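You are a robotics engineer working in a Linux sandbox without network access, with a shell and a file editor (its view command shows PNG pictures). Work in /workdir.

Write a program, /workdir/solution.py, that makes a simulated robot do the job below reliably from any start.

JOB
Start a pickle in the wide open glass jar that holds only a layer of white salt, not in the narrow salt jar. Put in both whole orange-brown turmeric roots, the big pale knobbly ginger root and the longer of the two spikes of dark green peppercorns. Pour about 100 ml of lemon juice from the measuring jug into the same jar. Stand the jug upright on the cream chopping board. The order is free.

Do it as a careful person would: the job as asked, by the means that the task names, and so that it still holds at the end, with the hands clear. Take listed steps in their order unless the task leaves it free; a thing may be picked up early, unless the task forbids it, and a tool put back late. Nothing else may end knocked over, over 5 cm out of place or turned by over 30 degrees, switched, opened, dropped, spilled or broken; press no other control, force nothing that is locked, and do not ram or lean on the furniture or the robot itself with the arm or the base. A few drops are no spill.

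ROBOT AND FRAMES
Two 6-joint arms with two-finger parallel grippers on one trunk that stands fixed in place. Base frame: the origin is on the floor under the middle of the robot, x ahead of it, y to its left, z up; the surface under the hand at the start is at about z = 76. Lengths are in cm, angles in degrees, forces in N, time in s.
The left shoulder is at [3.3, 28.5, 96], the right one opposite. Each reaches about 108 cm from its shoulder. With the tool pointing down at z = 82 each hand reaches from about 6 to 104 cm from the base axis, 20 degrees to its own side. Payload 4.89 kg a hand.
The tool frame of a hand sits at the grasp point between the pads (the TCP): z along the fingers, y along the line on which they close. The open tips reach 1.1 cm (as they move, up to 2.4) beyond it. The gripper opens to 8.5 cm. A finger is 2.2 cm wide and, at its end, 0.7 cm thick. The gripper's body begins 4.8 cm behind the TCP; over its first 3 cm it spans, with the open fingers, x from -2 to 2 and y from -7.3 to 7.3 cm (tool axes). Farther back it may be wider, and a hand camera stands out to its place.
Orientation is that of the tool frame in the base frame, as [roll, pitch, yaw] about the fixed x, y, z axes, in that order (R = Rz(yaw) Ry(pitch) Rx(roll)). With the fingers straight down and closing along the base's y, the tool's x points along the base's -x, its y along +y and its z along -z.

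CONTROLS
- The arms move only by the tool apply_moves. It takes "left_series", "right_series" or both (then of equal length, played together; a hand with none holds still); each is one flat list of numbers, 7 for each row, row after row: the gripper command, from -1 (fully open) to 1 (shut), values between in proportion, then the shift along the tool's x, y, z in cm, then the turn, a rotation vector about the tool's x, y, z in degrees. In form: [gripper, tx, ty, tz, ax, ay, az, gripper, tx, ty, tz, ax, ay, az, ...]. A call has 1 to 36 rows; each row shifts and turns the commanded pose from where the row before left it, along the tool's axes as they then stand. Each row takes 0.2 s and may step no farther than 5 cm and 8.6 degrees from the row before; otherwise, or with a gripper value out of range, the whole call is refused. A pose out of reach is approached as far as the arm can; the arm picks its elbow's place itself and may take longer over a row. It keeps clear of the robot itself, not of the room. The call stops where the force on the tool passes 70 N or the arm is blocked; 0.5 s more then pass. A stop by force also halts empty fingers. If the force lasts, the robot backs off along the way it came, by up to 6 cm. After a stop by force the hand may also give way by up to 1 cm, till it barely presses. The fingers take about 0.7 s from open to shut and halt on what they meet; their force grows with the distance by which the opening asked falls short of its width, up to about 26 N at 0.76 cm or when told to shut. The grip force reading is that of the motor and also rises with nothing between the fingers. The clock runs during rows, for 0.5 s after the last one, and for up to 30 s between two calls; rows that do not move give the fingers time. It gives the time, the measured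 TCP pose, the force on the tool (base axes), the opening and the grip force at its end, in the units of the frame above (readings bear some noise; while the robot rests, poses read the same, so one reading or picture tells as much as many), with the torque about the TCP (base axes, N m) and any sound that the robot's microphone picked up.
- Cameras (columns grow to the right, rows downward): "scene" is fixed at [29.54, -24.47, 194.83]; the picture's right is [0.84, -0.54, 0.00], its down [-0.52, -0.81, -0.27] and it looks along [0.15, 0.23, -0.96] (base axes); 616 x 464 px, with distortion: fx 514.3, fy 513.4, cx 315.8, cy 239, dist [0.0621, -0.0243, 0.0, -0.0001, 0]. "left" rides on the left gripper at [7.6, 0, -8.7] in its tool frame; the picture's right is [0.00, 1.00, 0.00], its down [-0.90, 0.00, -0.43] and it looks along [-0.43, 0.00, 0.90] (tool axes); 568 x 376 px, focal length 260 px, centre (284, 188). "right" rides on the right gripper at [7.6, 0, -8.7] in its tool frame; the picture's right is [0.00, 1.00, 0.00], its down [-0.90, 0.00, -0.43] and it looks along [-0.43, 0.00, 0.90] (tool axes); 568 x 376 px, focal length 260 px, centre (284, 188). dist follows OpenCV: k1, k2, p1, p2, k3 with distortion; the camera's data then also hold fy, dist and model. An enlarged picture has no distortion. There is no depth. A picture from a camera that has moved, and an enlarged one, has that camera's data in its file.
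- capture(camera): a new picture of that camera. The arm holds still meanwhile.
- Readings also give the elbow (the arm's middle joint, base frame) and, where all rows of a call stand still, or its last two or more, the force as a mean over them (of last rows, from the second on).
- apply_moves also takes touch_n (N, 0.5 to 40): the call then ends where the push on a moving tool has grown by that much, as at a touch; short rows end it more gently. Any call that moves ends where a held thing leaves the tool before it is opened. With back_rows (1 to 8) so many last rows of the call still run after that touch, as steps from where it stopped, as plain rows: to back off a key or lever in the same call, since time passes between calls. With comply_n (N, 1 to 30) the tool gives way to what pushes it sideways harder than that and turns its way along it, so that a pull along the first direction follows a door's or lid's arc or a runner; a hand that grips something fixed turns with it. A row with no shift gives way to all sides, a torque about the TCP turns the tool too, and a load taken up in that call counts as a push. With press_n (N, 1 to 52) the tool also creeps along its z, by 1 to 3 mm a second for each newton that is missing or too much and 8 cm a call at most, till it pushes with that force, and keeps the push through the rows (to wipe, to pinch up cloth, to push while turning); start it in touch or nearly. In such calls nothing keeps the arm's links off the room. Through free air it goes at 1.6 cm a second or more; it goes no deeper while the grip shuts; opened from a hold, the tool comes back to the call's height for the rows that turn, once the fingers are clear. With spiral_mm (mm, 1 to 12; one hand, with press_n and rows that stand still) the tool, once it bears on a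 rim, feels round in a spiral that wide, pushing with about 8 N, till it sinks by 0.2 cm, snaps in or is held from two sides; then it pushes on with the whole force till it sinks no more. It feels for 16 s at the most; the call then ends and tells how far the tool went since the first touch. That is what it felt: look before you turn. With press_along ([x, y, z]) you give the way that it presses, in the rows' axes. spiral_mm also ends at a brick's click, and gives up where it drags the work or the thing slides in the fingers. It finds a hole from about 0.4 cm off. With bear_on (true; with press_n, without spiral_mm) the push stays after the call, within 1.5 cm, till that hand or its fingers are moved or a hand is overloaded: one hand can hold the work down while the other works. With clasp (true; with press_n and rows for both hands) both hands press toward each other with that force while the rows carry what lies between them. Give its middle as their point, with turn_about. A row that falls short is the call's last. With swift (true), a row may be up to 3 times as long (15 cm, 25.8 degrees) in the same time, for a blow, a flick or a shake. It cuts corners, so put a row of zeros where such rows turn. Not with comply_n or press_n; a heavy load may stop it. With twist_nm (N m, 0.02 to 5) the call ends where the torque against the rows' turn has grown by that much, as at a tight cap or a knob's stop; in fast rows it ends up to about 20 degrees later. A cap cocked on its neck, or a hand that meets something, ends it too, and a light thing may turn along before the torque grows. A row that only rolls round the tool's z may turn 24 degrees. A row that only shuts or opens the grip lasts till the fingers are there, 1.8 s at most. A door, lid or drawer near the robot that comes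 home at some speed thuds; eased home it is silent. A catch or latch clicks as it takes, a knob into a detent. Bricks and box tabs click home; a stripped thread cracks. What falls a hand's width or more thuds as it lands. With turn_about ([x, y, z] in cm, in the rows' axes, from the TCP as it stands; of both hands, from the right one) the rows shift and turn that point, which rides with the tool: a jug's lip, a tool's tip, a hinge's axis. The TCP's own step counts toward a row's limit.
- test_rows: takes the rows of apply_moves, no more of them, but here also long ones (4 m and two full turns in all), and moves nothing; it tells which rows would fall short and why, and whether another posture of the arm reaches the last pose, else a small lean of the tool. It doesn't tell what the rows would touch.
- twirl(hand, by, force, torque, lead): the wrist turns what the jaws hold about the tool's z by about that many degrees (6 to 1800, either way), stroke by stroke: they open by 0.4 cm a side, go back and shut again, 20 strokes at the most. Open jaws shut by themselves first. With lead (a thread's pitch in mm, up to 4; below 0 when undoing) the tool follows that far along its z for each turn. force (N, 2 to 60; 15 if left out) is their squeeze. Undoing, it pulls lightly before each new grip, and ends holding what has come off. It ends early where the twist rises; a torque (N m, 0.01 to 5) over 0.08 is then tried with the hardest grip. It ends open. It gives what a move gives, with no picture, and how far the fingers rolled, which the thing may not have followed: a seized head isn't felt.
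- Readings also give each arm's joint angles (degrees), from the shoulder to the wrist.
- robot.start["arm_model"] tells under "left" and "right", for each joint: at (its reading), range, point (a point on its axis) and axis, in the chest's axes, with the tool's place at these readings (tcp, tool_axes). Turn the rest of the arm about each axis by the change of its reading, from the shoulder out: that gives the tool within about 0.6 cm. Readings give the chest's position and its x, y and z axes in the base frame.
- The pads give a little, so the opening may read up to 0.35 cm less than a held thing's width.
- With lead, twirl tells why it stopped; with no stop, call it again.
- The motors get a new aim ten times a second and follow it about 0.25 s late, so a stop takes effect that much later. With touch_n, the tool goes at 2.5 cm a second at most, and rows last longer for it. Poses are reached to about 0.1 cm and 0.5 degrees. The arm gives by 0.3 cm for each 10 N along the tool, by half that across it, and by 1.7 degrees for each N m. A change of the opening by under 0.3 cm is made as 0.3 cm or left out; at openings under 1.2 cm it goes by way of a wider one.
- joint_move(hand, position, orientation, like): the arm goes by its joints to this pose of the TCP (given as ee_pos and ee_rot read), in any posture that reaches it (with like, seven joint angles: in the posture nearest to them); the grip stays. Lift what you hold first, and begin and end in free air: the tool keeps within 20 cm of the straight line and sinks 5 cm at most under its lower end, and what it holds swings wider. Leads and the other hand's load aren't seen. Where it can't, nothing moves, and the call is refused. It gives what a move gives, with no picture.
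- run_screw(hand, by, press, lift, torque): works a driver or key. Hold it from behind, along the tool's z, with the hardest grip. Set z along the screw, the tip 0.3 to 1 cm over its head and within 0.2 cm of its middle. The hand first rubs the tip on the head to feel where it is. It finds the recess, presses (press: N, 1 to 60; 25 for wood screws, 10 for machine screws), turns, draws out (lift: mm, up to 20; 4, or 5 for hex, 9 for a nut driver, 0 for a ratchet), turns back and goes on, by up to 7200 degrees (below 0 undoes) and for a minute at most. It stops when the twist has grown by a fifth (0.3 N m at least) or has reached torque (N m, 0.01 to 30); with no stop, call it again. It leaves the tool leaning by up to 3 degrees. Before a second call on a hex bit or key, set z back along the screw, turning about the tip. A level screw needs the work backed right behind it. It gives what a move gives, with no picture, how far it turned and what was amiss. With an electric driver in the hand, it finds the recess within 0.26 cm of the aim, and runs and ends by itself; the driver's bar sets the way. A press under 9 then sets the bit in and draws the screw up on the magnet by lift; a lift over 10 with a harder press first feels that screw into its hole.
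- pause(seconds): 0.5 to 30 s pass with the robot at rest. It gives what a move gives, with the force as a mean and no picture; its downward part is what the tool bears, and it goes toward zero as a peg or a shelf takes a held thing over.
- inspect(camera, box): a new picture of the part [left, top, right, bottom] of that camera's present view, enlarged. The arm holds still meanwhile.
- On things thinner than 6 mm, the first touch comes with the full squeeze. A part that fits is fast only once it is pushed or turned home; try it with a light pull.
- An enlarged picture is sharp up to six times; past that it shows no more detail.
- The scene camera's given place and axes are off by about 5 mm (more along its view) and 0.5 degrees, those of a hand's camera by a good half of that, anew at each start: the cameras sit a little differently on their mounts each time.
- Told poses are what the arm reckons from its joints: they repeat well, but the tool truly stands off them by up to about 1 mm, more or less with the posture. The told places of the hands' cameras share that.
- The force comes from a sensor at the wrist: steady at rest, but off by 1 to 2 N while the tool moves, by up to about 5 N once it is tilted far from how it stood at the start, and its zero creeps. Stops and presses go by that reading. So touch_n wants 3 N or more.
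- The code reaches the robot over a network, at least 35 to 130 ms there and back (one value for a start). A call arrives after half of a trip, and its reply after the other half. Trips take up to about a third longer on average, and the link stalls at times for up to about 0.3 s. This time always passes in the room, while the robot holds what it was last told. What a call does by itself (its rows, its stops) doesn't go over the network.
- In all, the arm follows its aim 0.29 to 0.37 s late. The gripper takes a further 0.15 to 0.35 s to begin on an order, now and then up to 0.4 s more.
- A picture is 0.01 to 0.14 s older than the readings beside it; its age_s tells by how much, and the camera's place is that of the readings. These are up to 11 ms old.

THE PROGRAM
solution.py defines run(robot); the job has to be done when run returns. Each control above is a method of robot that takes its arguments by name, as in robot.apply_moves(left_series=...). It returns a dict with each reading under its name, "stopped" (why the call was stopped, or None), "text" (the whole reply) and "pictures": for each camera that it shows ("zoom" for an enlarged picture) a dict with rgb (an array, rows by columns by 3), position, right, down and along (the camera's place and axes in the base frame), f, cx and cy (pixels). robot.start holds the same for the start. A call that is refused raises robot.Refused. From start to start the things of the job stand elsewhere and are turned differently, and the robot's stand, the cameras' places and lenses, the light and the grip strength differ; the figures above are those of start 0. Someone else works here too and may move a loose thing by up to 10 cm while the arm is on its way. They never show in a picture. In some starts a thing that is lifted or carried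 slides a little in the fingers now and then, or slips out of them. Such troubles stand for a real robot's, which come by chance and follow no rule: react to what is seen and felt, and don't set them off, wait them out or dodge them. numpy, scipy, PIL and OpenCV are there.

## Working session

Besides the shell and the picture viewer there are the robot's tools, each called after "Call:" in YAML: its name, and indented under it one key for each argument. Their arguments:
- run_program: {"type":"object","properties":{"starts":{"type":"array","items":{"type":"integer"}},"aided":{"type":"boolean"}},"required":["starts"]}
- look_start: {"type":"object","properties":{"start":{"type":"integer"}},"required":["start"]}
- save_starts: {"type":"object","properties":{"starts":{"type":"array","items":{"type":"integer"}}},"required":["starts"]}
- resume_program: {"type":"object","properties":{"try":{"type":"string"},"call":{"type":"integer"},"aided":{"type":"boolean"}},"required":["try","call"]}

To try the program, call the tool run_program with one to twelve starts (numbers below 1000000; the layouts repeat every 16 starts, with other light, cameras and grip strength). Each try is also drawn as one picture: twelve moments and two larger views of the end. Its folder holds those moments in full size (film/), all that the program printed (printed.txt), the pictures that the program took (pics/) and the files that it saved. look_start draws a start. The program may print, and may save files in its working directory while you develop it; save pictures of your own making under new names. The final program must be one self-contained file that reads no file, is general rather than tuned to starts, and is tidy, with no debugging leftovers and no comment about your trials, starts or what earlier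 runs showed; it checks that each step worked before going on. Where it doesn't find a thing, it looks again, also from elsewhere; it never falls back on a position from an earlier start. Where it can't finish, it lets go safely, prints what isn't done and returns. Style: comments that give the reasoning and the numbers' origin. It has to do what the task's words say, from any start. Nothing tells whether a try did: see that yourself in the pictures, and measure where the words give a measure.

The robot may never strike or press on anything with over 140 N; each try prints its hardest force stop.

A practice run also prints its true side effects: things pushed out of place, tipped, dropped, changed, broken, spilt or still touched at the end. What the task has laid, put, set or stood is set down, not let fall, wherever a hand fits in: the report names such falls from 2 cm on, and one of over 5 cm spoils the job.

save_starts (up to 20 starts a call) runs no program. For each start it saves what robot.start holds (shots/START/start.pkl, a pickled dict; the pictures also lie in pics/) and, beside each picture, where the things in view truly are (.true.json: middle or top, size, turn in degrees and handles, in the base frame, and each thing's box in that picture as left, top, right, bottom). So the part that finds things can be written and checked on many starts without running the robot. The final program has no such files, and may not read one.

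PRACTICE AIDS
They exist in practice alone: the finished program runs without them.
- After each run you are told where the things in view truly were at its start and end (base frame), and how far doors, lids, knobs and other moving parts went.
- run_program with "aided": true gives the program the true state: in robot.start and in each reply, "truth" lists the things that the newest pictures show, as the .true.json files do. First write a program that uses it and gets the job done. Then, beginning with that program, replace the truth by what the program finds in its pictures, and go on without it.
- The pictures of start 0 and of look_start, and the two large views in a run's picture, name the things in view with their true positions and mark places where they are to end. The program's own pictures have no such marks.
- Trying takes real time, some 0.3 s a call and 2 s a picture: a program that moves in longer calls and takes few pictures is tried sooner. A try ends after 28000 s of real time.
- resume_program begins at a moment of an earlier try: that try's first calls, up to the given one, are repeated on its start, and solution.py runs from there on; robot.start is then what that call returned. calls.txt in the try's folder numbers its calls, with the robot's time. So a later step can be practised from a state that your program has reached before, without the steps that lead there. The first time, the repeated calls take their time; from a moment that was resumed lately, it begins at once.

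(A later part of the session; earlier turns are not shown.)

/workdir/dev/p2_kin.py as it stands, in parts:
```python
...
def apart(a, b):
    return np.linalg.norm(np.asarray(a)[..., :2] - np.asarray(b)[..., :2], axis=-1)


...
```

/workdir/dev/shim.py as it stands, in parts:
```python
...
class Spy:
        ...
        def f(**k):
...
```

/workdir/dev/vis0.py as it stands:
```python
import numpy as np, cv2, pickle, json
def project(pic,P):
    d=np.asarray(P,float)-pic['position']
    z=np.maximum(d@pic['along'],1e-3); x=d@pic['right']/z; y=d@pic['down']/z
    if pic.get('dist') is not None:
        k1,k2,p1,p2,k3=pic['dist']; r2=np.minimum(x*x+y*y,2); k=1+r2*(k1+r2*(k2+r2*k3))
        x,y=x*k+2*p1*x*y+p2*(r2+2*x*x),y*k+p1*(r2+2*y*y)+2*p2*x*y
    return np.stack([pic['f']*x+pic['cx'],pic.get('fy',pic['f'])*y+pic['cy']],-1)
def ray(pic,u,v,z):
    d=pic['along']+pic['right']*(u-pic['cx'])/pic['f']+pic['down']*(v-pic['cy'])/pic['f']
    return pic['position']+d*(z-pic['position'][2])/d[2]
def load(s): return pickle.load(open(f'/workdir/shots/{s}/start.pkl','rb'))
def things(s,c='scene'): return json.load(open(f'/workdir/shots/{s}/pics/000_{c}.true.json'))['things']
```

```bash
cd /workdir && for f in shim.py exp1.py lib.py vm.py mk.sh inhand.py plantest.py; do echo "#### $f"; cat dev/$f; done; ls runs; ls runs/013_start5 | head -60
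```

```text
#### shim.py

# ---------------- development shim
import pickle, sys, os, time
np.set_printoptions(precision=2, suppress=True, linewidth=200, legacy='1.25')
LAST={'truth':[], 'n':0}; SC=[]
def NOTE(*a,**k): SC.append(a)
def DBG(job,*a): print(f"[{job.arms.reading['time_s']:.0f}]",*[round(float(x),2) if isinstance(x,(float,np.floating)) else x for x in a],flush=True)
def _save(self,v,camera,load):
    LAST['n']+=1; f=sys._getframe(2); who=f.f_code.co_name+'-'+f.f_back.f_code.co_name
    pickle.dump(dict(pic=v.camera,hidden=self.hidden(camera,load) if camera in HANDS else (),truth=LAST['truth'],camera=camera,pose=self.measured(camera) if camera in HANDS else None,loaded=load is not None,time=self.reading['time_s']),open(f"v{LAST['n']:03d}_{who}.pkl",'wb'))
    return v
_look=Arms.look; _scene=Arms.scene
def look(self,hand,load=None,around=None): return _save(self,_look(self,hand,load,around),hand,load)
def scene(self): return _save(self,_scene(self),'scene',None)
Arms.look=look; Arms.scene=scene
def TRUE(n): return [t for t in LAST['truth'] if t['name']==n]
def INHAND(job):
    t=TRUE('measuring jug'); p=job.arms.measured(job.hand)
    return t and (to_tool(p,np.array(t[0]['centre'])),to_tool(p,np.array(t[0]['handles'][0])),t[0]['tilt'])
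def RELEASE(job): pass
def WATCH(job): pass
_sight=Cell.sight
def sight(self,kind,place):
    SC.clear(); r=_sight(self,kind,place)
    if not r: DBG(self,'  no sight',kind,place,'v',LAST['n'],SC)
    elif apart(r[1],place)>3: DBG(self,'  sight off',kind,place,r[1],'v',LAST['n'])
    return r
Cell.sight=sight
_play=Arms.play
def play(self,hand,poses,**o):
    ok=_play(self,hand,poses,**o); m=self.measured(hand); d=m-poses[-1]; d[5]=wrap(d[5])
    if not ok: print('  !! play',self.reading['time_s'],sys._getframe(2).f_code.co_name,(self.reading['stopped'] or '')[:110],d,self.reading[hand+'_force'],[l[:150] for l in self.reading['text'].split('\n') if 'reach' in l])
    h=[l for l in self.reading['text'].split('\n') if l.startswith('heard')]
    if h: print('  ',self.reading['time_s'],h)
    return ok
Arms.play=play
class Spy:
    def __init__(s,r): s.r=r; s.start=r.start; s.Refused=r.Refused; LAST['truth']=r.start.get('truth',[]); s.known={}
    def __getattr__(s,n):
        def f(**k):
            r=getattr(s.r,n)(**k)
            if 'truth' in r and 'left_ee_pos' in r:
                for name in {t['name'] for t in r['truth']}:
                    if name in ('peppercorn','garlic bulb'): continue
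                    now=[np.array(t.get('centre',t.get('top'))) for t in r['truth'] if t['name']==name]
                    old=s.known.get(name,[])
                    if len(now)<len(old): continue
                    for p in now if len(now)==len(old) else []:
                        d=min(np.linalg.norm(o-p) for o in old)
                        near=min(np.linalg.norm(r[h+'_ee_pos']-p)+99*(r[h+'_finger_gap']>6) for h in HANDS)
                        if d>1 and near>12 and not any(apart(p,j)<6 for j in s.known.get('wide jar',[]) if name!='wide jar'): print('  ** MOVED',r['time_s'],name,round(d,1),p,[r[h+'_ee_pos'] for h in HANDS])
                    s.known[name]=now
                LAST['truth']=r['truth']
            return r
        return f
_run=run
def run(robot):
    import traceback, contextlib
    t0=time.time()
    with open('log.txt','w') as f, contextlib.redirect_stdout(f):
        try: _run(Spy(robot))
        except Exception as e: traceback.print_exc(file=f)
    L=open('log.txt').read().split('\n')
    print('\n'.join([l[:120] for l in L[:-2] if l.startswith('Trouble') or 'MOVED' in l][:6]+L[-2:-1]), round(time.time()-t0),'s real',round(time.process_time()),'s cpu')
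#### exp1.py

def SHOW(job,tag):
    DBG(job,tag,[(t['centre'],t['yaw'],t['tilt'],t['foot_top_z']) for t in TRUE('measuring jug')],[(t['top'],t['yaw']) for t in TRUE('chopping board')],job.arms.gap(job.hand),job.arms.reading[job.hand+'_force'],job.arms.measured(job.hand)[:3])
def RELEASE(job):
    print(job.arms.reading['text'][:400])
    SHOW(job,'touch'); job.arms.wait(1); SHOW(job,'wait')
    for w in (3.7,4.0,4.3,4.8,5.5,6.5):
        job.arms.set_fingers(job.hand,w); SHOW(job,f'open {w}')
def WATCH(job):
    for k in range(5): job.arms.wait(.5); SHOW(job,'watch')
def _run(robot):
    job=Job(robot); job.align_camera=lambda h:None
    job.survey(); job.surveyed=True
    attempt(job,job.put_in,'spike'); attempt(job,job.pour); attempt(job,job.stand_jug); job.park(); print('end')
#### lib.py
import sys,time,glob,pickle,json
for f in ('p1_head','p2_kin','p3_vis','p4_glass','p5_plan'): exec(open(f'/workdir/dev/{f}.py').read())
exec(open('/workdir/dev/vis0.py').read())
np.set_printoptions(precision=2,suppress=True,linewidth=200)
def V(f):
    d=pickle.load(open(f,'rb')); v=View(d['pic'],d['hidden']); v.d=d; return v
def T(v,n): return [t for t in v.d['truth'] if t['name']==n]
def g(a,lo,hi): return cv2.cvtColor((np.clip((np.nan_to_num(a,nan=lo)-lo)/(hi-lo),0,1)*255).astype(np.uint8),cv2.COLOR_GRAY2BGR)
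def rgbchart(v,ch,z):
    w=(v.pixels(at_height(ch.xy,z))-.5).astype(np.float32)
    return cv2.remap(v.camera['rgb'][...,::-1].copy(),w,None,cv2.INTER_LINEAR)

SC=[];DB={}
def NOTE(*a,**k): SC.append([round(float(x),1) if isinstance(x,(float,np.floating)) else int(x) if isinstance(x,np.integer) else x for x in a[1:]]); DB.update(k)
#### vm.py
import sys,pickle,cv2,numpy as np
out=sys.argv[1]; cols=int(sys.argv[2]); sc=float(sys.argv[3]); fs=sys.argv[4:]
ims=[]
for f in fs:
    d=pickle.load(open(f,'rb')); i=np.ascontiguousarray(d['pic']['rgb'][...,::-1])
    i=cv2.resize(i,(568,376)) if i.shape[:2]!=(376,568) else i
    cv2.putText(i,f.split('/')[-2][:12]+' '+f.split('/')[-1][:-4],(4,14),0,.5,(0,255,0),1); ims.append(i)
H,W=376,568; rows=(len(ims)+cols-1)//cols
S=np.zeros((rows*H,cols*W,3),np.uint8)
for k,i in enumerate(ims): S[k//cols*H:k//cols*H+H,k%cols*W:k%cols*W+W]=i
cv2.imwrite(out,cv2.resize(S,None,fx=sc,fy=sc,interpolation=cv2.INTER_CUBIC if sc>1 else cv2.INTER_AREA))
#### mk.sh
cd /workdir; cat dev/p1_head.py dev/p2_kin.py dev/p3_vis.py dev/p4_glass.py dev/p5_plan.py dev/p6_arms.py dev/p7_job.py "$@" > solution.py; python3 -m py_compile solution.py
#### inhand.py
exec(open('/workdir/dev/lib.py').read())
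for r in sys.argv[1:]:
    print(r)
    for f in sorted(glob.glob(r+'/v*.pkl')):
        d=pickle.load(open(f,'rb'))
        if d['pose'] is None: continue
        for t in d['truth']:
            if 'centre' in t and any(k in t['name'] for k in ('root','spike','jug')):
                q=to_tool(d['pose'],np.array(t['centre']))
                if np.linalg.norm(q)<8.5 and abs(q[2])<6: print('  ',f.split('/')[-1][:14],round(d['time']),t['name'],q,t['tilt'],round(wrap(t['yaw']-d['pose'][5])), to_tool(d['pose'],np.array(t['handles'][0])) if 'handles' in t else '')
#### plantest.py
exec(open('/workdir/dev/lib.py').read())
for f in ('p6_arms','p7_job'): exec(open(f'/workdir/dev/{f}.py').read())
def DBG(*a): pass
class R: start=load(0)
rng=np.random.default_rng(int(sys.argv[1])); amp=float(sys.argv[2])
for s in range(16):
    Ts=sum([things(k,c) for k in range(s,56,16) for c in ('scene','left','right')],[])
    tr=lambda n:[t for t in Ts if t['name']==n][0]
    J=Job(R); J.jar=np.array(tr('wide jar')['centre'][:2]); t=tr('measuring jug'); b=tr('chopping board')
    J.board=Board(np.array(b['top'][:2]),b['yaw']-90); c=np.array(t['centre'][:2])-1.25*heading(t['yaw']); sp=t['yaw']+180
    if amp:
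        while 1:
            w=rng.integers(3); d=amp*heading(rng.uniform(0,360)); jar=J.jar+d*(w==0); c2=c+d*(w==1); bc=J.board.centre+d*(w==2); sp2=sp+(w==1)*rng.uniform(-60,60)
            if apart(jar,c2)>13 and apart(jar,c2-7*heading(sp2))>9 and not Board(bc,J.board.yaw).covers(np.array([jar,c2]),6.5).any(): break
        J.jar=jar; c=c2; sp=sp2; J.board.centre=bc
    J.jug=Jug(at_height(c,TABLE),jug_axes(sp),260); J.full=250
    J.bystanders=[(*tr(n)['centre'][:2],r,z) for n,r,z in (('small pickle jar',5,91),('big pickle jar',7.5,97)) if any(t['name']==n for t in Ts)]
    t0=time.time(); out=f"{s} jar {J.jar} jug {c} {sp:.0f} board {J.board.centre}: "
    for hand,hold in product(HANDS,HOLDS):
        grasp=hand_on(J.jug,hold); poses=np.array([grasp,raised(grasp,5),raised(grasp,10)]); spare=slack(hand,*poses)
        free=room(hand,poses,hand_points(6.5),J.obstacles(jug=False)).min()
        p=spare>1 and free>.8 and J.choose_pour(hand,hold,raised(grasp,3))
        out+=f" | {hand[0]} {spare:.0f} {free:.0f} "+(f"{p[0]:.0f}@{p[1]}" if p else str(p))+'/'+str(spare>1 and free>.8 and round((J.choose_stand(hand,hold,raised(grasp,3)) or [-1])[0]))
    print(out,f'{time.time()-t0:.1f}s')
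002_start0
003_start15
004_start0
005_start0
006_start0
009_start0
011_start1
011_start2
012_start3
012_start4
013_start4
013_start5
calls.txt
film
film.png
log.txt
pics
printed.txt
solution.py
v001_survey-_run.pkl
v002_sight-sight.pkl
v003_sight-sight.pkl
v004_sight-sight.pkl
v005_sight-sight.pkl
v006_sight-sight.pkl
v007_sight-sight.pkl
v008_sight-sight.pkl
v009_sight-sight.pkl
v010_take_jug-pour.pkl
v011_sight-sight.pkl
v012_sight-sight.pkl
v013_survey-attempt.pkl
v014_sight-sight.pkl
v015_sight-sight.pkl
v016_sight-sight.pkl
v017_take_jug-pour.pkl
v018_sight-sight.pkl
v019_sight-sight.pkl
v020_survey-attempt.pkl
v021_sight-sight.pkl
v022_sight-sight.pkl
v023_sight-sight.pkl
v024_take_jug-pour.pkl
v025_sight-sight.pkl
v026_sight-sight.pkl
v027_survey-attempt.pkl
v028_sight-sight.pkl
v029_sight-sight.pkl
v030_sight-sight.pkl
v031_take_jug-pour.pkl
v032_sight-sight.pkl
v033_sight-sight.pkl
v034_survey-attempt.pkl
v035_sight-sight.pkl
v036_sight-sight.pkl
v037_sight-sight.pkl
v038_jug_is_on_board-stand_jug.pkl
v039_take_jug-stand_jug.pkl
v040_sight-sight.pkl
```

```bash
cd /workdir && cut -c1-260 runs/013_start5/log.txt | head -80; tail -5 runs/013_start5/calls.txt; python3 dev/vm.py /tmp/a.png 3 1 runs/013_start5/v0{11,12,18,19,25,26}_*.pkl
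```

```text
[14] survey [67.04 20.87] [42.77 13.97 76.64] 253.1 Board(centre=array([86.5 , -8.25]), yaw=-2) {'jar': [array([22.26, -5.95]), array([87.89,  9.29])], 'jug': [], 'turmeric': [array([ 59.62, -19.88]), array([45.4 , -0.05])], 'spike': [array([ 90.36, -10.7 ]), 
[36] pick spike right [ 89.83 -12.78  79.45   0.     0.    80.  ] 1.52
[44] gripped 1.15
[47] lifted 1.15
[54] lower -1.27 60 [ 0.   -0.2   0.83] -90
[61] low 1.15 0.0
[69] new area 5.32
[72] jug [43.26 14.24 76.02] 68.54 238.52 0.0
[81] approach left -90.0 (array([-0.51, -0.14,  0.65]), 1.9853080003105674, 258.06766094889656)
[89] clamp 3.97 (array([-0.13,  4.79,  3.47]), array([-0.46, -1.5 ,  2.72]), 2)
[92] clamp 3.97 (array([-0.16,  4.81,  3.54]), array([-0.49, -1.47,  2.76]), 2)
[99]   no sight jar [67.31 21.19] v 12 [('find_jar', 33, array([65.43, 20.72,  5.16])), ('find_jar', 32, array([65.43, 20.71,  5.16])), ('find_jar', 33, array([65.43, 20.72,  5.17])), ('find_jar', 30, array([65.43, 20.68,  5.14])), ('find_jar', 30, array([65.4
Trouble: the jar is not in sight.
  !! play 108.8 set_jug_down stopped in row 23 (left hand): the force on the tool changed by as much as was asked; the commanded pose now l [ 0.07 -0.1   1.03  0.33 -0.02 -0.23] [-0.8, 0.6, -3.0] []
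[109] set True 0.03 [-0.8, 0.6, -3.0] (array([-0.14,  4.71,  3.55]), array([-0.47, -1.47,  2.77]), 2)
time_s: 108.8
left_ee_pos: [40.53, 8.18, 85.15]
left_ee_rot: [176.4, 0.3, 158.3]
left_force: [-0.8, 0.6, -3.0]
left_wrist_torque: [-0.16, -0.02, 0.0]
left_finger_gap: 3.97
left_grip_force: 33.2
left_joint angles: [30.2, 13.0, 0.0, 122.7, 135.5, 93.6, 8.5]
left_elbow: [13.9, 36.61, 137.4]
right_ee_pos: [29.98, -54.03, 118.01]
right_ee_rot: [179.7, 0.0, -180.0]
right_force: [0.1, 0.2, 0.0]
right_wri
[109] touch [([42.5, 12.7, 81.9], -108.0, 2, [75.8, 87.9])] [([84.8, -7.8, 76.8], 88.0)] 3.97 [-0.8, 0.6, -3.0] [40.53  8.18 85.15]
[110] wait [([42.5, 12.7, 81.9], -108.0, 2, [75.8, 87.9])] [([84.8, -7.8, 76.8], 88.0)] 3.97 [-0.9, 0.4, -3.3] [40.53  8.17 85.15]
[111] open 3.7 [([42.5, 12.7, 81.9], -108.0, 1, [75.9, 87.8])] [([84.8, -7.8, 76.8], 88.0)] 3.97 [-0.8, 0.2, -3.5] [40.53  8.16 85.15]
[113] open 4.0 [([42.5, 12.8, 81.8], -108.0, 0, [76.0, 87.6])] [([84.8, -7.8, 76.8], 88.0)] 4.03 [-0.6, 1.2, 0.4] [40.56  8.18 85.2 ]
[114] open 4.3 [([42.5, 12.8, 81.8], -108.0, 0, [76.0, 87.6])] [([84.8, -7.8, 76.8], 88.0)] 4.35 [-1.0, 0.0, -0.3] [40.56  8.18 85.14]
[116] open 4.8 [([42.5, 12.8, 81.8], -108.0, 0, [76.0, 87.6])] [([84.8, -7.8, 76.8], 88.0)] 4.83 [-1.0, 0.1, -0.4] [40.56  8.18 85.14]
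[117] open 5.5 [([42.5, 12.8, 81.8], -108.0, 0, [76.0, 87.6])] [([84.8, -7.8, 76.8], 88.0)] 5.57 [-1.0, -0.1, -0.5] [40.56  8.18 85.14]
[118] open 6.5 [([42.5, 12.8, 81.8], -108.0, 0, [76.0, 87.6])] [([84.8, -7.8, 76.8], 88.0)] 6.56 [-0.9, -0.2, -0.5] [40.56  8.19 85.14]
[123] watch [([42.5, 12.8, 81.8], -108.0, 0, [76.0, 87.6])] [([84.8, -7.8, 76.8], 88.0)] 6.56 [-0.7, -0.4, -0.7] [40.46  8.28 92.02]
[124] watch [([42.5, 12.8, 81.8], -108.0, 0, [76.0, 87.6])] [([84.8, -7.8, 76.8], 88.0)] 6.56 [-0.7, -0.5, -0.7] [40.46  8.28 92.02]
[125] watch [([42.5, 12.8, 81.8], -108.0, 0, [76.0, 87.6])] [([84.8, -7.8, 76.8], 88.0)] 6.56 [-0.8, -0.6, -0.8] [40.46  8.28 92.02]
[126] watch [([42.5, 12.8, 81.8], -108.0, 0, [76.0, 87.6])] [([84.8, -7.8, 76.8], 88.0)] 6.56 [-0.7, -0.4, -0.8] [40.46  8.28 92.02]
[127] watch [([42.5, 12.8, 81.8], -108.0, 0, [76.0, 87.6])] [([84.8, -7.8, 76.8], 88.0)] 6.56 [-0.8, -0.4, -0.9] [40.46  8.28 92.02]
[142] survey [66.96 20.91] [42.58 13.81 76.65] 251.52 Board(centre=array([86.5 , -8.25]), yaw=-2) {'jar': [array([22.27, -5.97]), array([87.99,  9.31])], 'jug': [], 'turmeric': [array([ 59.63, -19.89]), array([45.4, -0.1])], 'spike': [array([86.5 , -8.25])], '
[144] jug [42.58 13.8  76.68] 71.63 252.17 0.0
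[147] approach left -90.0 (array([-0.07,  0.13,  0.09]), -0.934997611026688, 253.52192943200103)
[154] clamp 3.97 (array([-0.14,  4.74,  4.03]), array([-0.31, -1.48,  3.27]), 1)
[157] clamp 3.97 (array([-0.17,  4.78,  4.12]), array([-0.33, -1.44,  3.26]), 1)
[164]   no sight jar [66.96 20.91] v 19 [('find_jar', 33, array([65.39, 20.69,  5.17])), ('find_jar', 30, array([65.36, 20.71,  5.15])), ('find_jar', 33, array([65.39, 20.68,  5.17])), ('find_jar', 30, array([65.37, 20.68,  5.13])), ('find_jar', 28, array([65.
Trouble: the jar is not in sight.
  !! play 173.8 set_jug_down stopped in row 23 (left hand): the force on the tool changed by as much as was asked; the commanded pose now l [ 0.06 -0.04  0.87 -0.29  0.1   0.06] [-0.2, 0.1, -3.4] []
[174] set True -0.13 [-0.2, 0.1, -3.4] (array([-0.15,  4.8 ,  4.05]), array([-0.35, -1.52,  3.26]), 1)
time_s: 173.8
left_ee_pos: [40.6, 7.96, 85.65]
left_ee_rot: [176.5, -0.3, 161.7]
left_force: [-0.2, 0.1, -3.4]
left_wrist_torque: [-0.11, 0.03, 0.01]
left_finger_gap: 3.97
left_grip_force: 33.3
left_joint angles: [30.3, 12.9, 0.0, 121.6, 133.4, 93.4, 12.0]
left_elbow: [13.8, 36.61, 137.41]
right_ee_pos: [29.98, -54.03, 118.0]
right_ee_rot: [179.7, 0.0, -180.0]
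right_force: [0.2, 0.6, 0.2]
right_wr
[174] touch [([42.3, 12.7, 81.9], -106.0, 1, [75.9, 87.9])] [([84.8, -7.8, 76.8], 88.0)] 3.97 [-0.2, 0.1, -3.4] [40.6   7.96 85.65]
[175] wait [([42.3, 12.7, 81.9], -106.0, 1, [75.9, 87.9])] [([84.8, -7.8, 76.8], 88.0)] 3.97 [-0.4, 0.4, -3.5] [40.6   7.95 85.65]
[177] open 3.7 [([42.3, 12.7, 81.9], -106.0, 1, [75.9, 87.9])] [([84.8, -7.8, 76.8], 88.0)] 3.97 [-0.4, 0.3, -3.4] [40.6   7.95 85.65]
[179] open 4.0 [([42.3, 12.7, 81.8], -106.0, 0, [76.0, 87.6])] [([84.8, -7.8, 76.8], 88.0)] 4.06 [0.4, 1.3, -0.4] [40.63  7.96 85.69]
[180] open 4.3 [([42.3, 12.7, 81.8], -106.0, 0, [76.0, 87.6])] [([84.8, -7.8, 76.8], 88.0)] 4.35 [-0.3, 0.4, -0.6] [40.63  7.96 85.68]
[181] open 4.8 [([42.3, 12.7, 81.8], -106.0, 0, [76.0, 87.6])] [([84.8, -7.8, 76.8], 88.0)] 4.83 [-0.1, 0.2, -0.6] [40.63  7.97 85.68]
[182] open 5.5 [([42.3, 12.7, 81.8], -106.0, 0, [76.0, 87.6])] [([84.8, -7.8, 76.8], 88.0)] 5.57 [-0.2, 0.3, -0.8] [40.63  7.97 85.68]
[184] open 6.5 [([42.3, 12.7, 81.8], -106.0, 0, [76.0, 87.6])] [([84.8, -7.8, 76.8], 88.0)] 6.56 [-0.3, 0.3, -0.6] [40.63  7.97 85.68]
[188] watch [([42.3, 12.7, 81.8], -106.0, 0, [76.0, 87.6])] [([84.8, -7.8, 76.8], 88.0)] 6.56 [-0.9, 0.1, -1.3] [40.57  8.02 92.74]
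[190] watch [([42.3, 12.7, 81.8], -106.0, 0, [76.0, 87.6])] [([84.8, -7.8, 76.8], 88.0)] 6.56 [-0.8, 0.2, -1.1] [40.57  8.02 92.74]
[190] watch [([42.3, 12.7, 81.8], -106.0, 0, [76.0, 87.6])] [([84.8, -7.8, 76.8], 88.0)] 6.56 [-0.9, -0.1, -1.1] [40.57  8.02 92.74]
[192] watch [([42.3, 12.7, 81.8], -106.0, 0, [76.0, 87.6])] [([84.8, -7.8, 76.8], 88.0)] 6.56 [-1.0, 0.0, -1.2] [40.57  8.02 92.74]
[193] watch [([42.3, 12.7, 81.8], -106.0, 0, [76.0, 87.6])] [([84.8, -7.8, 76.8], 88.0)] 6.56 [-0.9, 0.0, -1.1] [40.57  8.02 92.74]
[206] survey [66.92 20.9 ] [42.33 13.78 76.67] 251.6 Board(centre=array([86.5 , -8.25]), yaw=-2) {'jar': [array([22.31, -6.  ]), array([87.97,  9.25])], 'jug': [], 'turmeric': [array([ 59.63, -19.87]), array([45.37, -0.05])], 'spike': [array([86.5 , -8.25])], 
[208] jug [42.32 13.77 76.69] 73.61 251.83 0.0
[211] approach left -90.0 (array([-0.05,  0.05,  0.04]), -0.24279964079698857, 254.7715322681106)
[218] clamp 3.97 (array([-0.05,  4.76,  4.32]), array([-0.27, -1.5 ,  3.4 ]), 1)
214 365.7 s apply_moves
215 366.8 s pause
216 366.8 s capture
217 369.9 s apply_moves
218 373.9 s apply_moves
```

View /tmp/a.png

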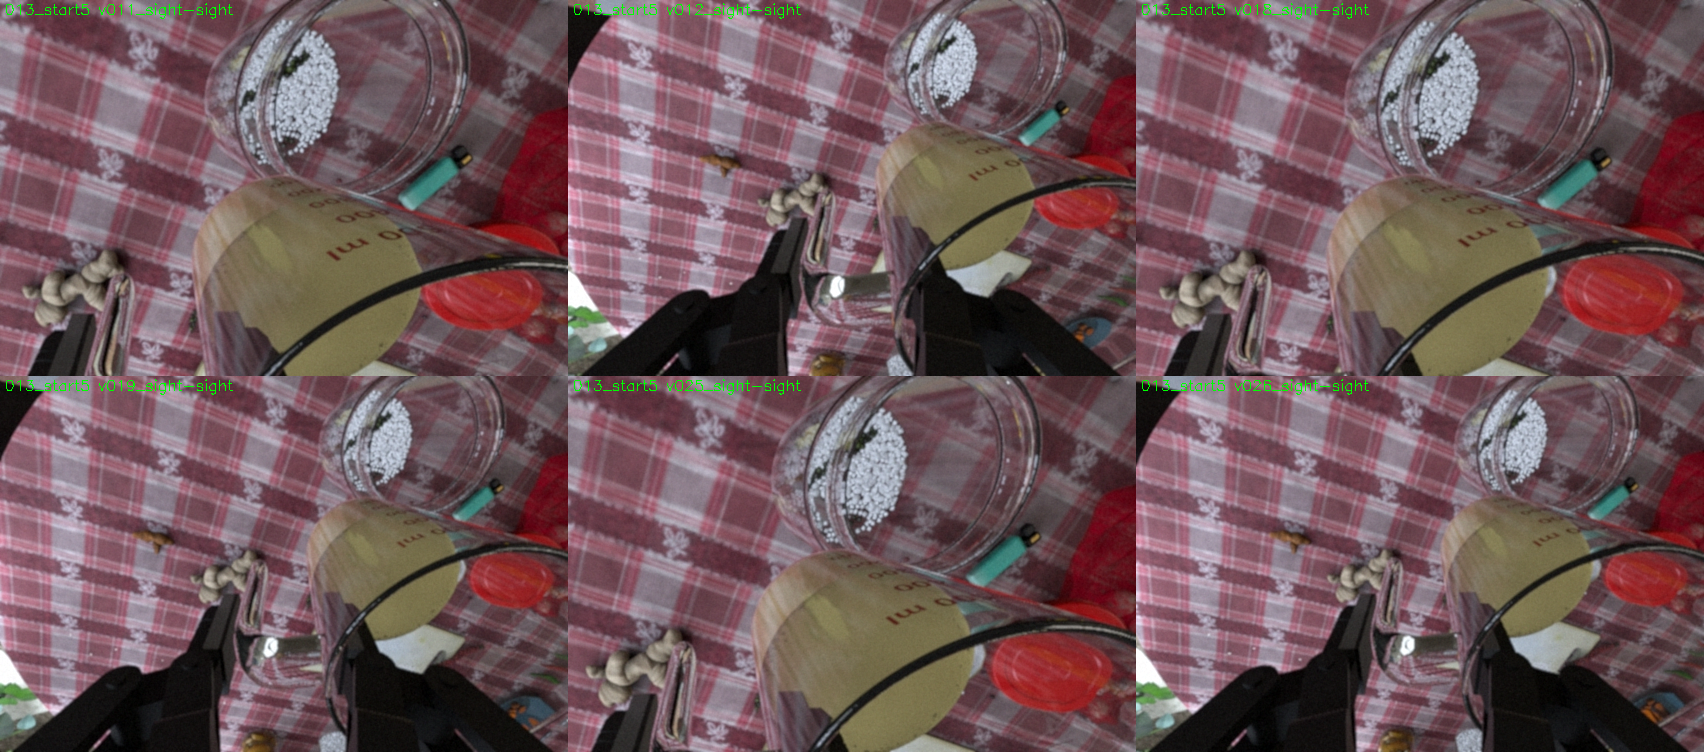

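```bash
cd /workdir && cat > dev/t.py <<'E'
exec(open('/workdir/dev/lib.py').read())
for r in ('012_start3','012_start4'):
    fs=sorted(glob.glob(f'runs/{r}/v*.pkl'))
    print(r,[f.split('/')[-1][:-4] for f in fs[-8:]])
    d=pickle.load(open(fs[-1],'rb'))
    for t in d['truth']: print('  ',{k:v for k,v in t.items() if k not in('box',)})
E
python3 dev/t.py | cut -c1-230; grep -n "set \|board" runs/012_start[34]/log.txt | cut -c1-250
```

```text
012_start3 ['v049_measure_held_jug-take_jug', 'v050_measure_held_jug-pour', 'v051_sight-sight', 'v052_measure_held_jug-pour', 'v053_sight-sight', 'v054_measure_held_jug-stand_jug', 'v055_sight-sight', 'v056_jug_is_on_board-stand_j
   {'name': 'turmeric root', 'centre': [60.0, 18.5, 78.0], 'size': [3.6, 5.2, 1.7], 'yaw': 79.0, 'tilt': 9, 'foot_top_z': [76.7, 79.2]}
   {'name': 'wide jar', 'centre': [56.7, 16.3, 83.6], 'size': [12.1, 12.1, 15.2], 'yaw': -74.0, 'tilt': 0, 'foot_top_z': [76.0, 91.2]}
   {'name': 'turmeric root', 'centre': [63.8, 6.4, 76.8], 'size': [3.4, 4.6, 1.6], 'yaw': 53.0, 'tilt': 7, 'foot_top_z': [75.7, 77.9]}
   {'name': 'ginger root', 'centre': [56.6, 16.6, 78.7], 'size': [10.6, 6.8, 2.9], 'yaw': 11.0, 'tilt': 162, 'foot_top_z': [76.1, 81.3]}
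   {'name': 'green pepper spike', 'centre': [55.4, 19.3, 78.6], 'size': [7.3, 5.9, 1.2], 'yaw': 168.0, 'tilt': 148, 'foot_top_z': [75.7, 81.5]}
   {'name': 'measuring jug', 'centre': [92.0, 10.7, 82.6], 'size': [13.8, 9.6, 11.6], 'yaw': 144.0, 'tilt': 0, 'foot_top_z': [76.8, 88.4], 'handles': [[87.0, 14.3, 83.2]]}
   {'name': 'chopping board', 'top': [93.8, 12.1, 76.8], 'size': [13.1, 21.3], 'yaw': 133.0}
   {'name': 'chopping board', 'centre': [94.8, 13.1, 76.4], 'size': [14.7, 27.3, 0.8], 'yaw': 133.0, 'tilt': 0, 'foot_top_z': [76.0, 76.8]}
   {'name': 'peppercorn', 'centre': [93.9, 1.2, 76.3], 'size': [0.6, 0.5, 0.5], 'yaw': 135.0, 'tilt': 0, 'foot_top_z': [76.0, 76.5]}
   {'name': 'peppercorn', 'centre': [88.2, 21.9, 76.3], 'size': [0.6, 0.5, 0.5], 'yaw': 135.0, 'tilt': 0, 'foot_top_z': [76.0, 76.5]}
   {'name': 'green pepper spike', 'centre': [79.0, 5.2, 76.5], 'size': [3.9, 1.5, 1.0], 'yaw': 135.0, 'tilt': 0, 'foot_top_z': [76.0, 77.0]}
   {'name': 'turmeric end', 'centre': [100.3, 1.9, 76.5], 'size': [1.2, 1.0, 1.0], 'yaw': 135.0, 'tilt': 0, 'foot_top_z': [76.0, 76.9]}
   {'name': 'peppercorn', 'centre': [87.7, 24.2, 76.3], 'size': [0.6, 0.5, 0.5], 'yaw': 135.0, 'tilt': 0, 'foot_top_z': [76.0, 76.5]}
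   {'name': 'peppercorn', 'centre': [77.2, 19.7, 76.3], 'size': [0.6, 0.5, 0.5], 'yaw': 135.0, 'tilt': 0, 'foot_top_z': [76.0, 76.5]}
   {'name': 'peppercorn', 'centre': [77.5, 20.6, 76.3], 'size': [0.6, 0.5, 0.5], 'yaw': 135.0, 'tilt': 0, 'foot_top_z': [76.0, 76.5]}
   {'name': 'gold lid', 'centre': [83.5, 26.6, 76.5], 'size': [7.1, 7.0, 1.0], 'yaw': 155.0, 'tilt': 180, 'foot_top_z': [76.0, 76.9]}
012_start4 ['v060_take_jug-stand_jug', 'v061_take_jug-stand_jug', 'v062_measure_held_jug-take_jug', 'v063_sight-sight', 'v064_sight-sight', 'v065_measure_held_jug-stand_jug', 'v066_sight-sight', 'v067_jug_is_on_board-stand_jug']
   {'name': 'turmeric root', 'centre': [70.2, 11.4, 77.5], 'size': [3.6, 5.2, 1.7], 'yaw': 31.0, 'tilt': 161, 'foot_top_z': [76.0, 79.0]}
   {'name': 'wide jar', 'centre': [71.9, 11.9, 83.6], 'size': [12.1, 12.1, 15.2], 'yaw': -177.0, 'tilt': 0, 'foot_top_z': [76.0, 91.2]}
   {'name': 'turmeric root', 'centre': [75.0, 11.6, 77.8], 'size': [3.4, 4.6, 1.6], 'yaw': 149.0, 'tilt': 174, 'foot_top_z': [76.7, 78.9]}
   {'name': 'ginger root', 'centre': [72.5, 14.1, 82.9], 'size': [10.6, 6.8, 2.9], 'yaw': 93.0, 'tilt': 62, 'foot_top_z': [77.5, 88.3]}
   {'name': 'green pepper spike', 'centre': [71.5, 13.0, 77.6], 'size': [7.3, 5.9, 1.2], 'yaw': 120.0, 'tilt': 80, 'foot_top_z': [73.0, 82.2]}
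   {'name': 'measuring jug', 'centre': [88.1, -17.2, 82.8], 'size': [13.8, 9.6, 11.6], 'yaw': 153.0, 'tilt': 1, 'foot_top_z': [76.9, 88.6], 'handles': [[82.5, -14.3, 83.3]]}
   {'name': 'chopping board', 'top': [89.8, -17.8, 76.8], 'size': [13.1, 21.3], 'yaw': 88.0}
   {'name': 'chopping board', 'centre': [91.3, -17.8, 76.4], 'size': [14.7, 27.3, 0.8], 'yaw': 88.0, 'tilt': 0, 'foot_top_z': [76.0, 76.8]}
   {'name': 'peppercorn', 'centre': [75.8, -13.8, 76.3], 'size': [0.6, 0.5, 0.5], 'yaw': 90.0, 'tilt': 0, 'foot_top_z': [76.0, 76.5]}
   {'name': 'green pepper spike', 'centre': [74.5, -12.2, 76.5], 'size': [3.9, 1.5, 1.0], 'yaw': 90.0, 'tilt': 0, 'foot_top_z': [76.0, 77.0]}
   {'name': 'peppercorn', 'centre': [94.1, -4.9, 76.3], 'size': [0.6, 0.5, 0.5], 'yaw': 90.0, 'tilt': 0, 'foot_top_z': [76.0, 76.5]}
   {'name': 'red pepper spike', 'centre': [105.5, -15.1, 77.0], 'size': [8.3, 8.6, 2.0], 'yaw': 90.0, 'tilt': 1, 'foot_top_z': [75.9, 78.2]}
   {'name': 'peppercorn', 'centre': [83.5, -0.6, 76.3], 'size': [0.6, 0.5, 0.5], 'yaw': 90.0, 'tilt': 0, 'foot_top_z': [76.0, 76.5]}
   {'name': 'peppercorn', 'centre': [84.4, -0.2, 76.3], 'size': [0.6, 0.5, 0.5], 'yaw': 90.0, 'tilt': 0, 'foot_top_z': [76.0, 76.5]}
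   {'name': 'gold lid', 'centre': [92.9, -0.2, 76.5], 'size': [7.1, 7.0, 1.0], 'yaw': 110.0, 'tilt': 180, 'foot_top_z': [76.0, 76.9]}
   {'name': 'peppercorn', 'centre': [76.2, 0.9, 76.3], 'size': [0.6, 0.5, 0.5], 'yaw': 90.0, 'tilt': 0, 'foot_top_z': [76.0, 76.5]}
runs/012_start3/log.txt:56:[407] board Board(centre=array([94., 11.]), yaw=43) Board(centre=array([94.5 , 11.25]), yaw=21) True
runs/012_start3/log.txt:59:[417] set True 0.76 [-0.6, 0.7, -1.6]
runs/012_start4/log.txt:58:[426] set True 0.53 [-0.5, 0.1, -0.7]
runs/012_start4/log.txt:64:[472] board Board(centre=array([ 89. , -16.5]), yaw=-1) Board(centre=array([ 89.25, -17.5 ]), yaw=171) True
runs/012_start4/log.txt:65:[477] board Board(centre=array([ 89.25, -17.5 ]), yaw=171) Board(centre=array([ 89.25, -17.75]), yaw=171) True
runs/012_start4/log.txt:68:[488] set True 0.62 [-0.4, -0.1, -0.3]
```

```bash
cd /workdir && python3 dev/vm.py /tmp/a.png 3 1 runs/012_start3/v053* runs/012_start3/v055* runs/012_start3/v056* runs/012_start4/v063* runs/012_start4/v066* runs/012_start4/v067*; cat dev/vis0.py; python3 - <<'E'
exec(open('/workdir/dev/lib.py').read())
for t in things(0,'scene'):
    if apart(t.get('centre',t.get('top')),[x for x in things(0,'scene') if x['name']=='chopping board'][0]['top'])<20: print({k:v for k,v in t.items() if k!='box'})
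E
```

```text
import numpy as np, cv2, pickle, json
def project(pic,P):
    d=np.asarray(P,float)-pic['position']
    z=np.maximum(d@pic['along'],1e-3); x=d@pic['right']/z; y=d@pic['down']/z
    if pic.get('dist') is not None:
        k1,k2,p1,p2,k3=pic['dist']; r2=np.minimum(x*x+y*y,2); k=1+r2*(k1+r2*(k2+r2*k3))
        x,y=x*k+2*p1*x*y+p2*(r2+2*x*x),y*k+p1*(r2+2*y*y)+2*p2*x*y
    return np.stack([pic['f']*x+pic['cx'],pic.get('fy',pic['f'])*y+pic['cy']],-1)
def ray(pic,u,v,z):
    d=pic['along']+pic['right']*(u-pic['cx'])/pic['f']+pic['down']*(v-pic['cy'])/pic['f']
    return pic['position']+d*(z-pic['position'][2])/d[2]
def load(s): return pickle.load(open(f'/workdir/shots/{s}/start.pkl','rb'))
def things(s,c='scene'): return json.load(open(f'/workdir/shots/{s}/pics/000_{c}.true.json'))['things']
{'name': 'green pepper spike', 'centre': [76.7, -8.7, 77.4], 'size': [7.3, 5.9, 1.2], 'yaw': -60.0, 'tilt': 0, 'foot_top_z': [76.8, 78.0]}
{'name': 'chopping board', 'top': [79.8, -12.8, 76.8], 'size': [13.1, 21.3], 'yaw': 88.0}
```

View /tmp/a.png

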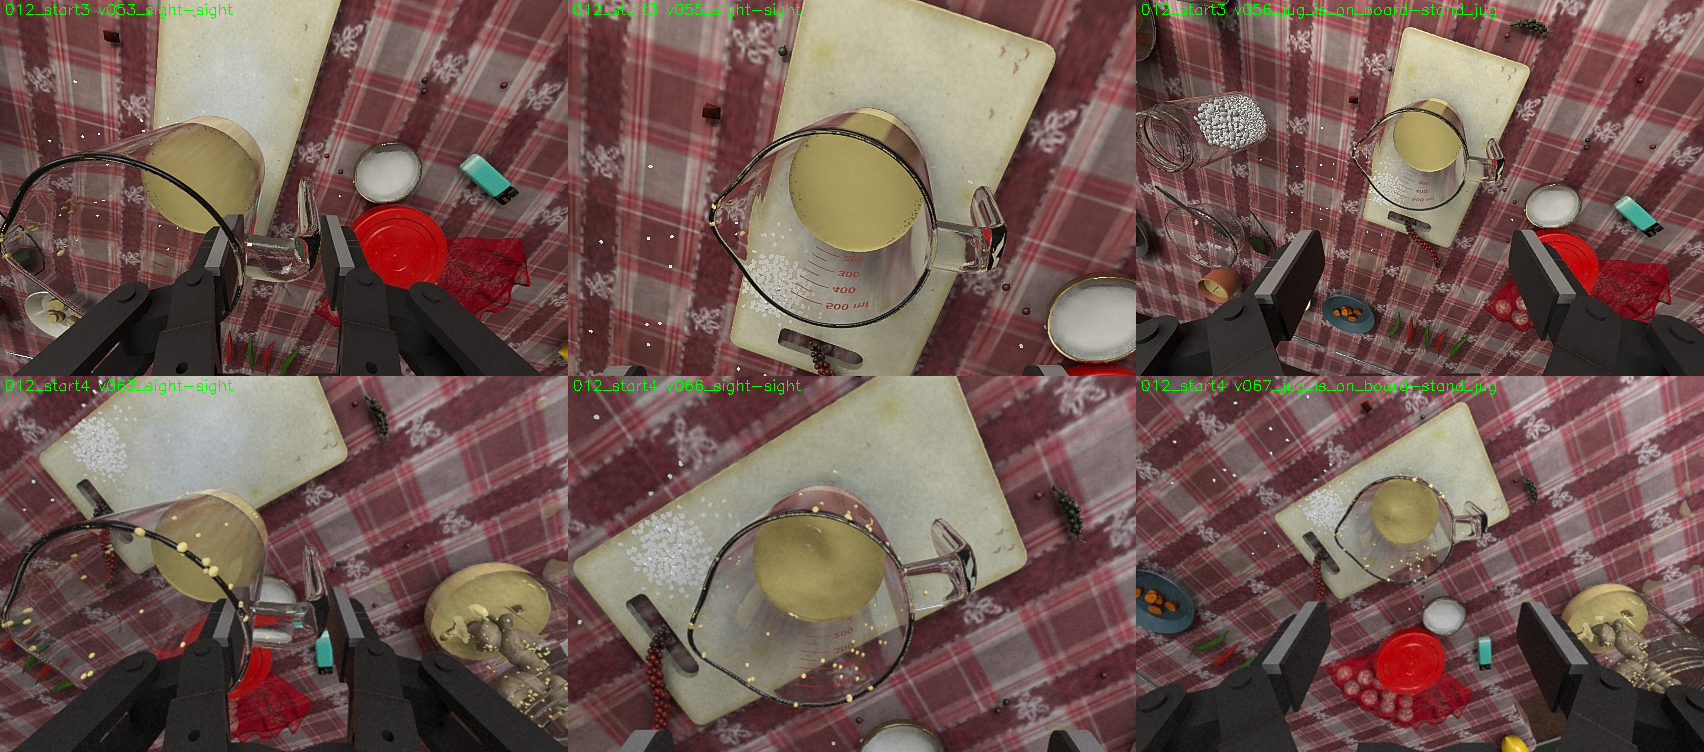

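```bash
cd /workdir && cat runs/012_start3/printed.txt | cut -c1-400 | tail -20; ls runs/012_start3 | grep -v pkl; cut -c1-200 runs/012_start3/log.txt | head -40
```

```text
  ** MOVED 77.3 turmeric root 19.2 [63.8  6.3 76.8] [[54.57, 7.48, 99.4], [30.12, -54.07, 117.95]]
Trouble: the left hand stopped on its way: stopped in row 24 (left hand): the held thing left the tool; the commanded po
  ** MOVED 127.4 turmeric root 10.3 [59.8 18.1 78.5] [[57.36, 16.82, 90.75], [30.11, -54.07, 117.96]]
Trouble: no hand can take the turmeric to the jar.
Trouble: no hand can take the turmeric to the jar.
Trouble: no hand can take the turmeric to the jar.
Not done: the second turmeric root into the jar. 522 s real 20 s cpu
calls.txt
film
film.png
log.txt
pics
printed.txt
solution.py
[21] align left [-0.16  0.16  0.06] [array([56.66, 16.08,  5.14]), array([56.94, 16.4 ,  5.1 ])]
[41] align right [-0.14  0.46 -0.53] [array([56.4 , 15.79,  5.  ]), array([57.04, 16.71,  4.95])]
[44] survey [57.04 16.71] [67.62 -0.61 76.05] 268.34 Board(centre=array([93. , 13.5]), yaw=45) {'jar': [array([83.51, 27.8 ])], 'jug': [], 'turmeric': [array([ 48.93, -11.38]), array([78.14, -5.91])],
[59] pick turmeric left [ 49.15 -12.38  78.58  -0.     0.   100.  ] 3.25
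[68] gripped 3.08
[72] lifted 3.08
  ** MOVED 77.3 turmeric root 19.2 [63.8  6.3 76.8] [[54.57, 7.48, 99.4], [30.12, -54.07, 117.95]]
  !! play 77.3 travel stopped in row 24 (left hand): the held thing left the tool; the commanded pose is now the measured one [-2.47 -9.23 -4.8  -0.28 -0.1  80.2 ] [0.0, -0.5, -0.5] []
   77.3 ['heard: thud']
Trouble: the left hand stopped on its way: stopped in row 24 (left hand): the held thing left the tool; the commanded pose is now the measured one.
[93] survey [56.81 16.24] [67.84 -0.61 76.16] 268.23 Board(centre=array([93. , 13.5]), yaw=45) {'jar': [array([83.51, 27.79])], 'jug': [], 'turmeric': [array([78.14, -5.9 ]), array([63.63,  7.62])], '
[104] pick turmeric left [  79.93   -6.61   78.65   -0.     -0.   -160.  ] 1.71
[112] gripped 1.48
[116] lifted 1.48
[120] lower -1.27 30 [-0.8 -0.2 -0.5] -150
[126] low 1.48 0.0
  ** MOVED 127.4 turmeric root 10.3 [59.8 18.1 78.5] [[57.36, 16.82, 90.75], [30.11, -54.07, 117.96]]
[133] new area 3.01
Trouble: no hand can take the turmeric to the jar.
[152] survey [56.8  16.24] [67.86 -0.62 76.15] 268.01 Board(centre=array([93. , 13.5]), yaw=45) {'jar': [array([83.51, 27.79])], 'jug': [], 'turmeric': [array([63.68,  7.54])], 'spike': [array([91.36,
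Trouble: no hand can take the turmeric to the jar.
[170] survey [56.84 16.25] [67.86 -0.61 76.14] 267.73 Board(centre=array([93. , 13.5]), yaw=45) {'jar': [array([83.5, 27.8])], 'jug': [], 'turmeric': [array([63.67,  7.6 ])], 'spike': [array([91.36, 1
Trouble: no hand can take the turmeric to the jar.
[187] survey [56.79 16.24] [67.83 -0.61 76.14] 267.13 Board(centre=array([93. , 13.5]), yaw=45) {'jar': [array([83.51, 27.8 ])], 'jug': [], 'turmeric': [array([63.66,  7.6 ])], 'spike': [array([91.37,
Trouble: no hand can take the turmeric to the jar.
[204] survey [56.83 16.22] [67.85 -0.61 76.15] 267.4 Board(centre=array([93. , 13.5]), yaw=45) {'jar': [array([83.52, 27.79])], 'jug': [], 'turmeric': [array([63.65,  7.62])], 'spike': [array([91.36, 
[212] pick spike left [90.19 12.8  79.45  0.    0.   50.  ] 1.13
[221] gripped 0.85
  !! play 222.1 take stopped in row 2 (left hand): the held thing left the tool; the commanded pose is now the measured one [-0.05 -0.05  0.33 -0.    0.    0.  ] [0.0, -0.2, -1.2] []
Trouble: the spike did not come up with the hand.
[239] survey [56.81 16.24] [67.84 -0.62 76.17] 267.31 Board(centre=array([93. , 13.5]), yaw=45) {'jar': [array([83.51, 27.79])], 'jug': [], 'turmeric': [array([63.67,  7.6 ])], 'spike': [array([91.33,
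[247] pick spike left [90.1  12.97 79.45  0.    0.   50.  ] 1.23
[256] gripped 1.15
[259] lifted 1.15
[267] lower -1.52 60 [ 0.   -0.2   0.83] -150
[274] low 1.05 0.0
  ** MOVED 275.7 green pepper spike 11.6 [55.9 19.  78.1] [[56.64, 16.57, 92.23], [30.11, -54.06, 117.95]]
[283] new area 6.11
[297] pick ginger right [ 81.78 -25.83  78.58   0.     0.    50.  ] 3.0
[306] gripped 3.05
```

```bash
cd /workdir && grep -n "spike\|gripped" runs/013_start4/log.txt runs/012_start4/log.txt runs/011_start*/log.txt | grep -v survey | cut -c1-170; python3 - <<'E'
exec(open('/workdir/dev/lib.py').read())
for r,lo,hi in (('012_start3',200,262),('013_start4',10,90)):
    for f in sorted(glob.glob(f'runs/{r}/v*.pkl')):
        d=pickle.load(open(f,'rb'))
        if lo<d['time']<hi: print(f,d['time'],d['pose'],[(t['centre'],t['yaw'],t['tilt']) for t in d['truth'] if t['name']=='green pepper spike' and t['size'][0]>5])
E
```

```text
runs/013_start4/log.txt:2:[33] pick spike right [ 85.31 -18.92  79.45  -0.     0.   140.  ] 1.57
runs/013_start4/log.txt:3:[42] gripped 1.16
runs/013_start4/log.txt:34:    attempt(job,job.put_in,'spike'); attempt(job,job.pour); attempt(job,job.stand_jug); job.park(); print('end')
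runs/012_start4/log.txt:5:[62] gripped 3.23
runs/012_start4/log.txt:13:[104] gripped 1.6
runs/012_start4/log.txt:19:[133] pick spike right [ 81.6  -16.19  79.45   0.    -0.   -30.  ] 1.69
runs/012_start4/log.txt:20:[141] gripped 0.82
runs/012_start4/log.txt:22:Trouble: the spike did not come up with the hand.
runs/012_start4/log.txt:32:[231] pick spike right [ 81.78 -15.74  79.45   0.    -0.   -30.  ] 1.58
runs/012_start4/log.txt:33:[240] gripped 1.12
runs/012_start4/log.txt:37:  ** MOVED 255.4 green pepper spike 10.9 [71.1 13.  78.4] [[30.0, 54.06, 117.86], [72.19, 11.9, 92.12]]
runs/012_start4/log.txt:40:[284] gripped 2.99
runs/012_start4/log.txt:44:  ** MOVED 307.3 green pepper spike 1.3 [72.2 13.4 77.7] [[30.0, 54.06, 117.86], [70.76, 12.67, 93.96]]
runs/011_start1/log.txt:2:[20] gripped 2.16
runs/011_start1/log.txt:12:[48] gripped 0.0
runs/011_start1/log.txt:20:[71] pick spike right [ 92.1  -23.61  79.45   0.    -0.   -10.  ] 1.01
runs/011_start1/log.txt:23:[79] gripped 1.11
runs/011_start1/log.txt:31:[116] gripped 4.56
runs/011_start2/log.txt:2:[19] gripped 3.19
runs/011_start2/log.txt:10:[53] gripped 4.2
runs/011_start2/log.txt:18:[78] pick spike right [ 86.34 -19.08  79.45  -0.     0.   120.  ] 1.5
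runs/011_start2/log.txt:19:[86] gripped 1.12
runs/011_start2/log.txt:27:[128] gripped 4.6
runs/012_start3/v031_sight-sight.pkl 200.7 [ 55.    17.78 104.48   0.1   -0.1   -0.1 ] [([91.1, 14.8, 77.4], 95.0, 0)]
runs/012_start3/v032_sight-sight.pkl 204.0 [ 67.38   0.5  101.78  -0.    -0.1   -0.1 ] [([91.1, 14.8, 77.4], 95.0, 0)]
runs/012_start3/v033_sight-sight.pkl 207.9 [89.57 16.33 96.26  4.7  -1.6  -0.07] [([91.1, 14.8, 77.4], 95.0, 0)]
runs/012_start3/v034_sight-sight.pkl 212.1 [90.16 12.69 88.8  -0.    0.   50.  ] [([91.1, 14.8, 77.4], 95.0, 0)]
runs/012_start3/v035_survey-attempt.pkl 231.4 None [([91.1, 15.0, 77.4], 92.0, 0)]
runs/012_start3/v036_sight-sight.pkl 236.0 [ 55.1   17.84 104.24  -0.     0.     0.  ] [([91.1, 15.0, 77.4], 92.0, 0)]
runs/012_start3/v037_sight-sight.pkl 239.4 [ 67.44   0.58 101.51  -0.     0.     0.  ] [([91.1, 15.0, 77.4], 92.0, 0)]
runs/012_start3/v038_sight-sight.pkl 243.1 [89.64 16.54 95.97  4.6  -1.7  -0.07] [([91.1, 15.0, 77.4], 92.0, 0)]
runs/012_start3/v039_sight-sight.pkl 247.2 [90.02 13.03 88.51 -0.06 -0.08 50.  ] [([91.1, 15.0, 77.4], 92.0, 0)]
runs/013_start4/v002_sight-sight.pkl 11.3 [ 72.14  13.   104.1    0.    -0.     0.1 ] [([83.0, -17.9, 77.4], -176.0, 0)]
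runs/013_start4/v003_sight-sight.pkl 15.7 [ 52.24   0.26 101.43   0.    -0.     0.1 ] [([83.0, -17.9, 77.4], -176.0, 0)]
runs/013_start4/v004_sight-sight.pkl 25.6 [ 83.27 -17.62  96.08   0.     0.    -0.  ] [([83.0, -17.9, 77.4], -176.0, 0)]
runs/013_start4/v005_sight-sight.pkl 32.8 [ 85.   -18.47  88.47  -0.    -0.   139.8 ] [([83.0, -17.9, 77.4], -176.0, 0)]
runs/013_start4/v006_sight-sight.pkl 53.6 [  70.87   11.15  104.2     3.79    3.05 -104.6 ] [([71.1, 8.6, 102.0], -56.0, 4)]
runs/013_start4/v007_sight-sight.pkl 69.9 [  70.86   11.2   104.27    3.84    3.24 -104.6 ] [([72.8, 11.3, 78.0], -29.0, 21)]
runs/013_start4/v008_sight-sight.pkl 73.2 [ 52.97  -0.35 101.63   0.1   -0.02 -99.8 ] [([72.8, 11.3, 78.0], -29.0, 21)]
runs/013_start4/v009_take_jug-pour.pkl 82.6 [58.58 -3.18 92.18 -2.97  1.85 59.7 ] [([72.8, 11.3, 78.0], -29.0, 21)]
```

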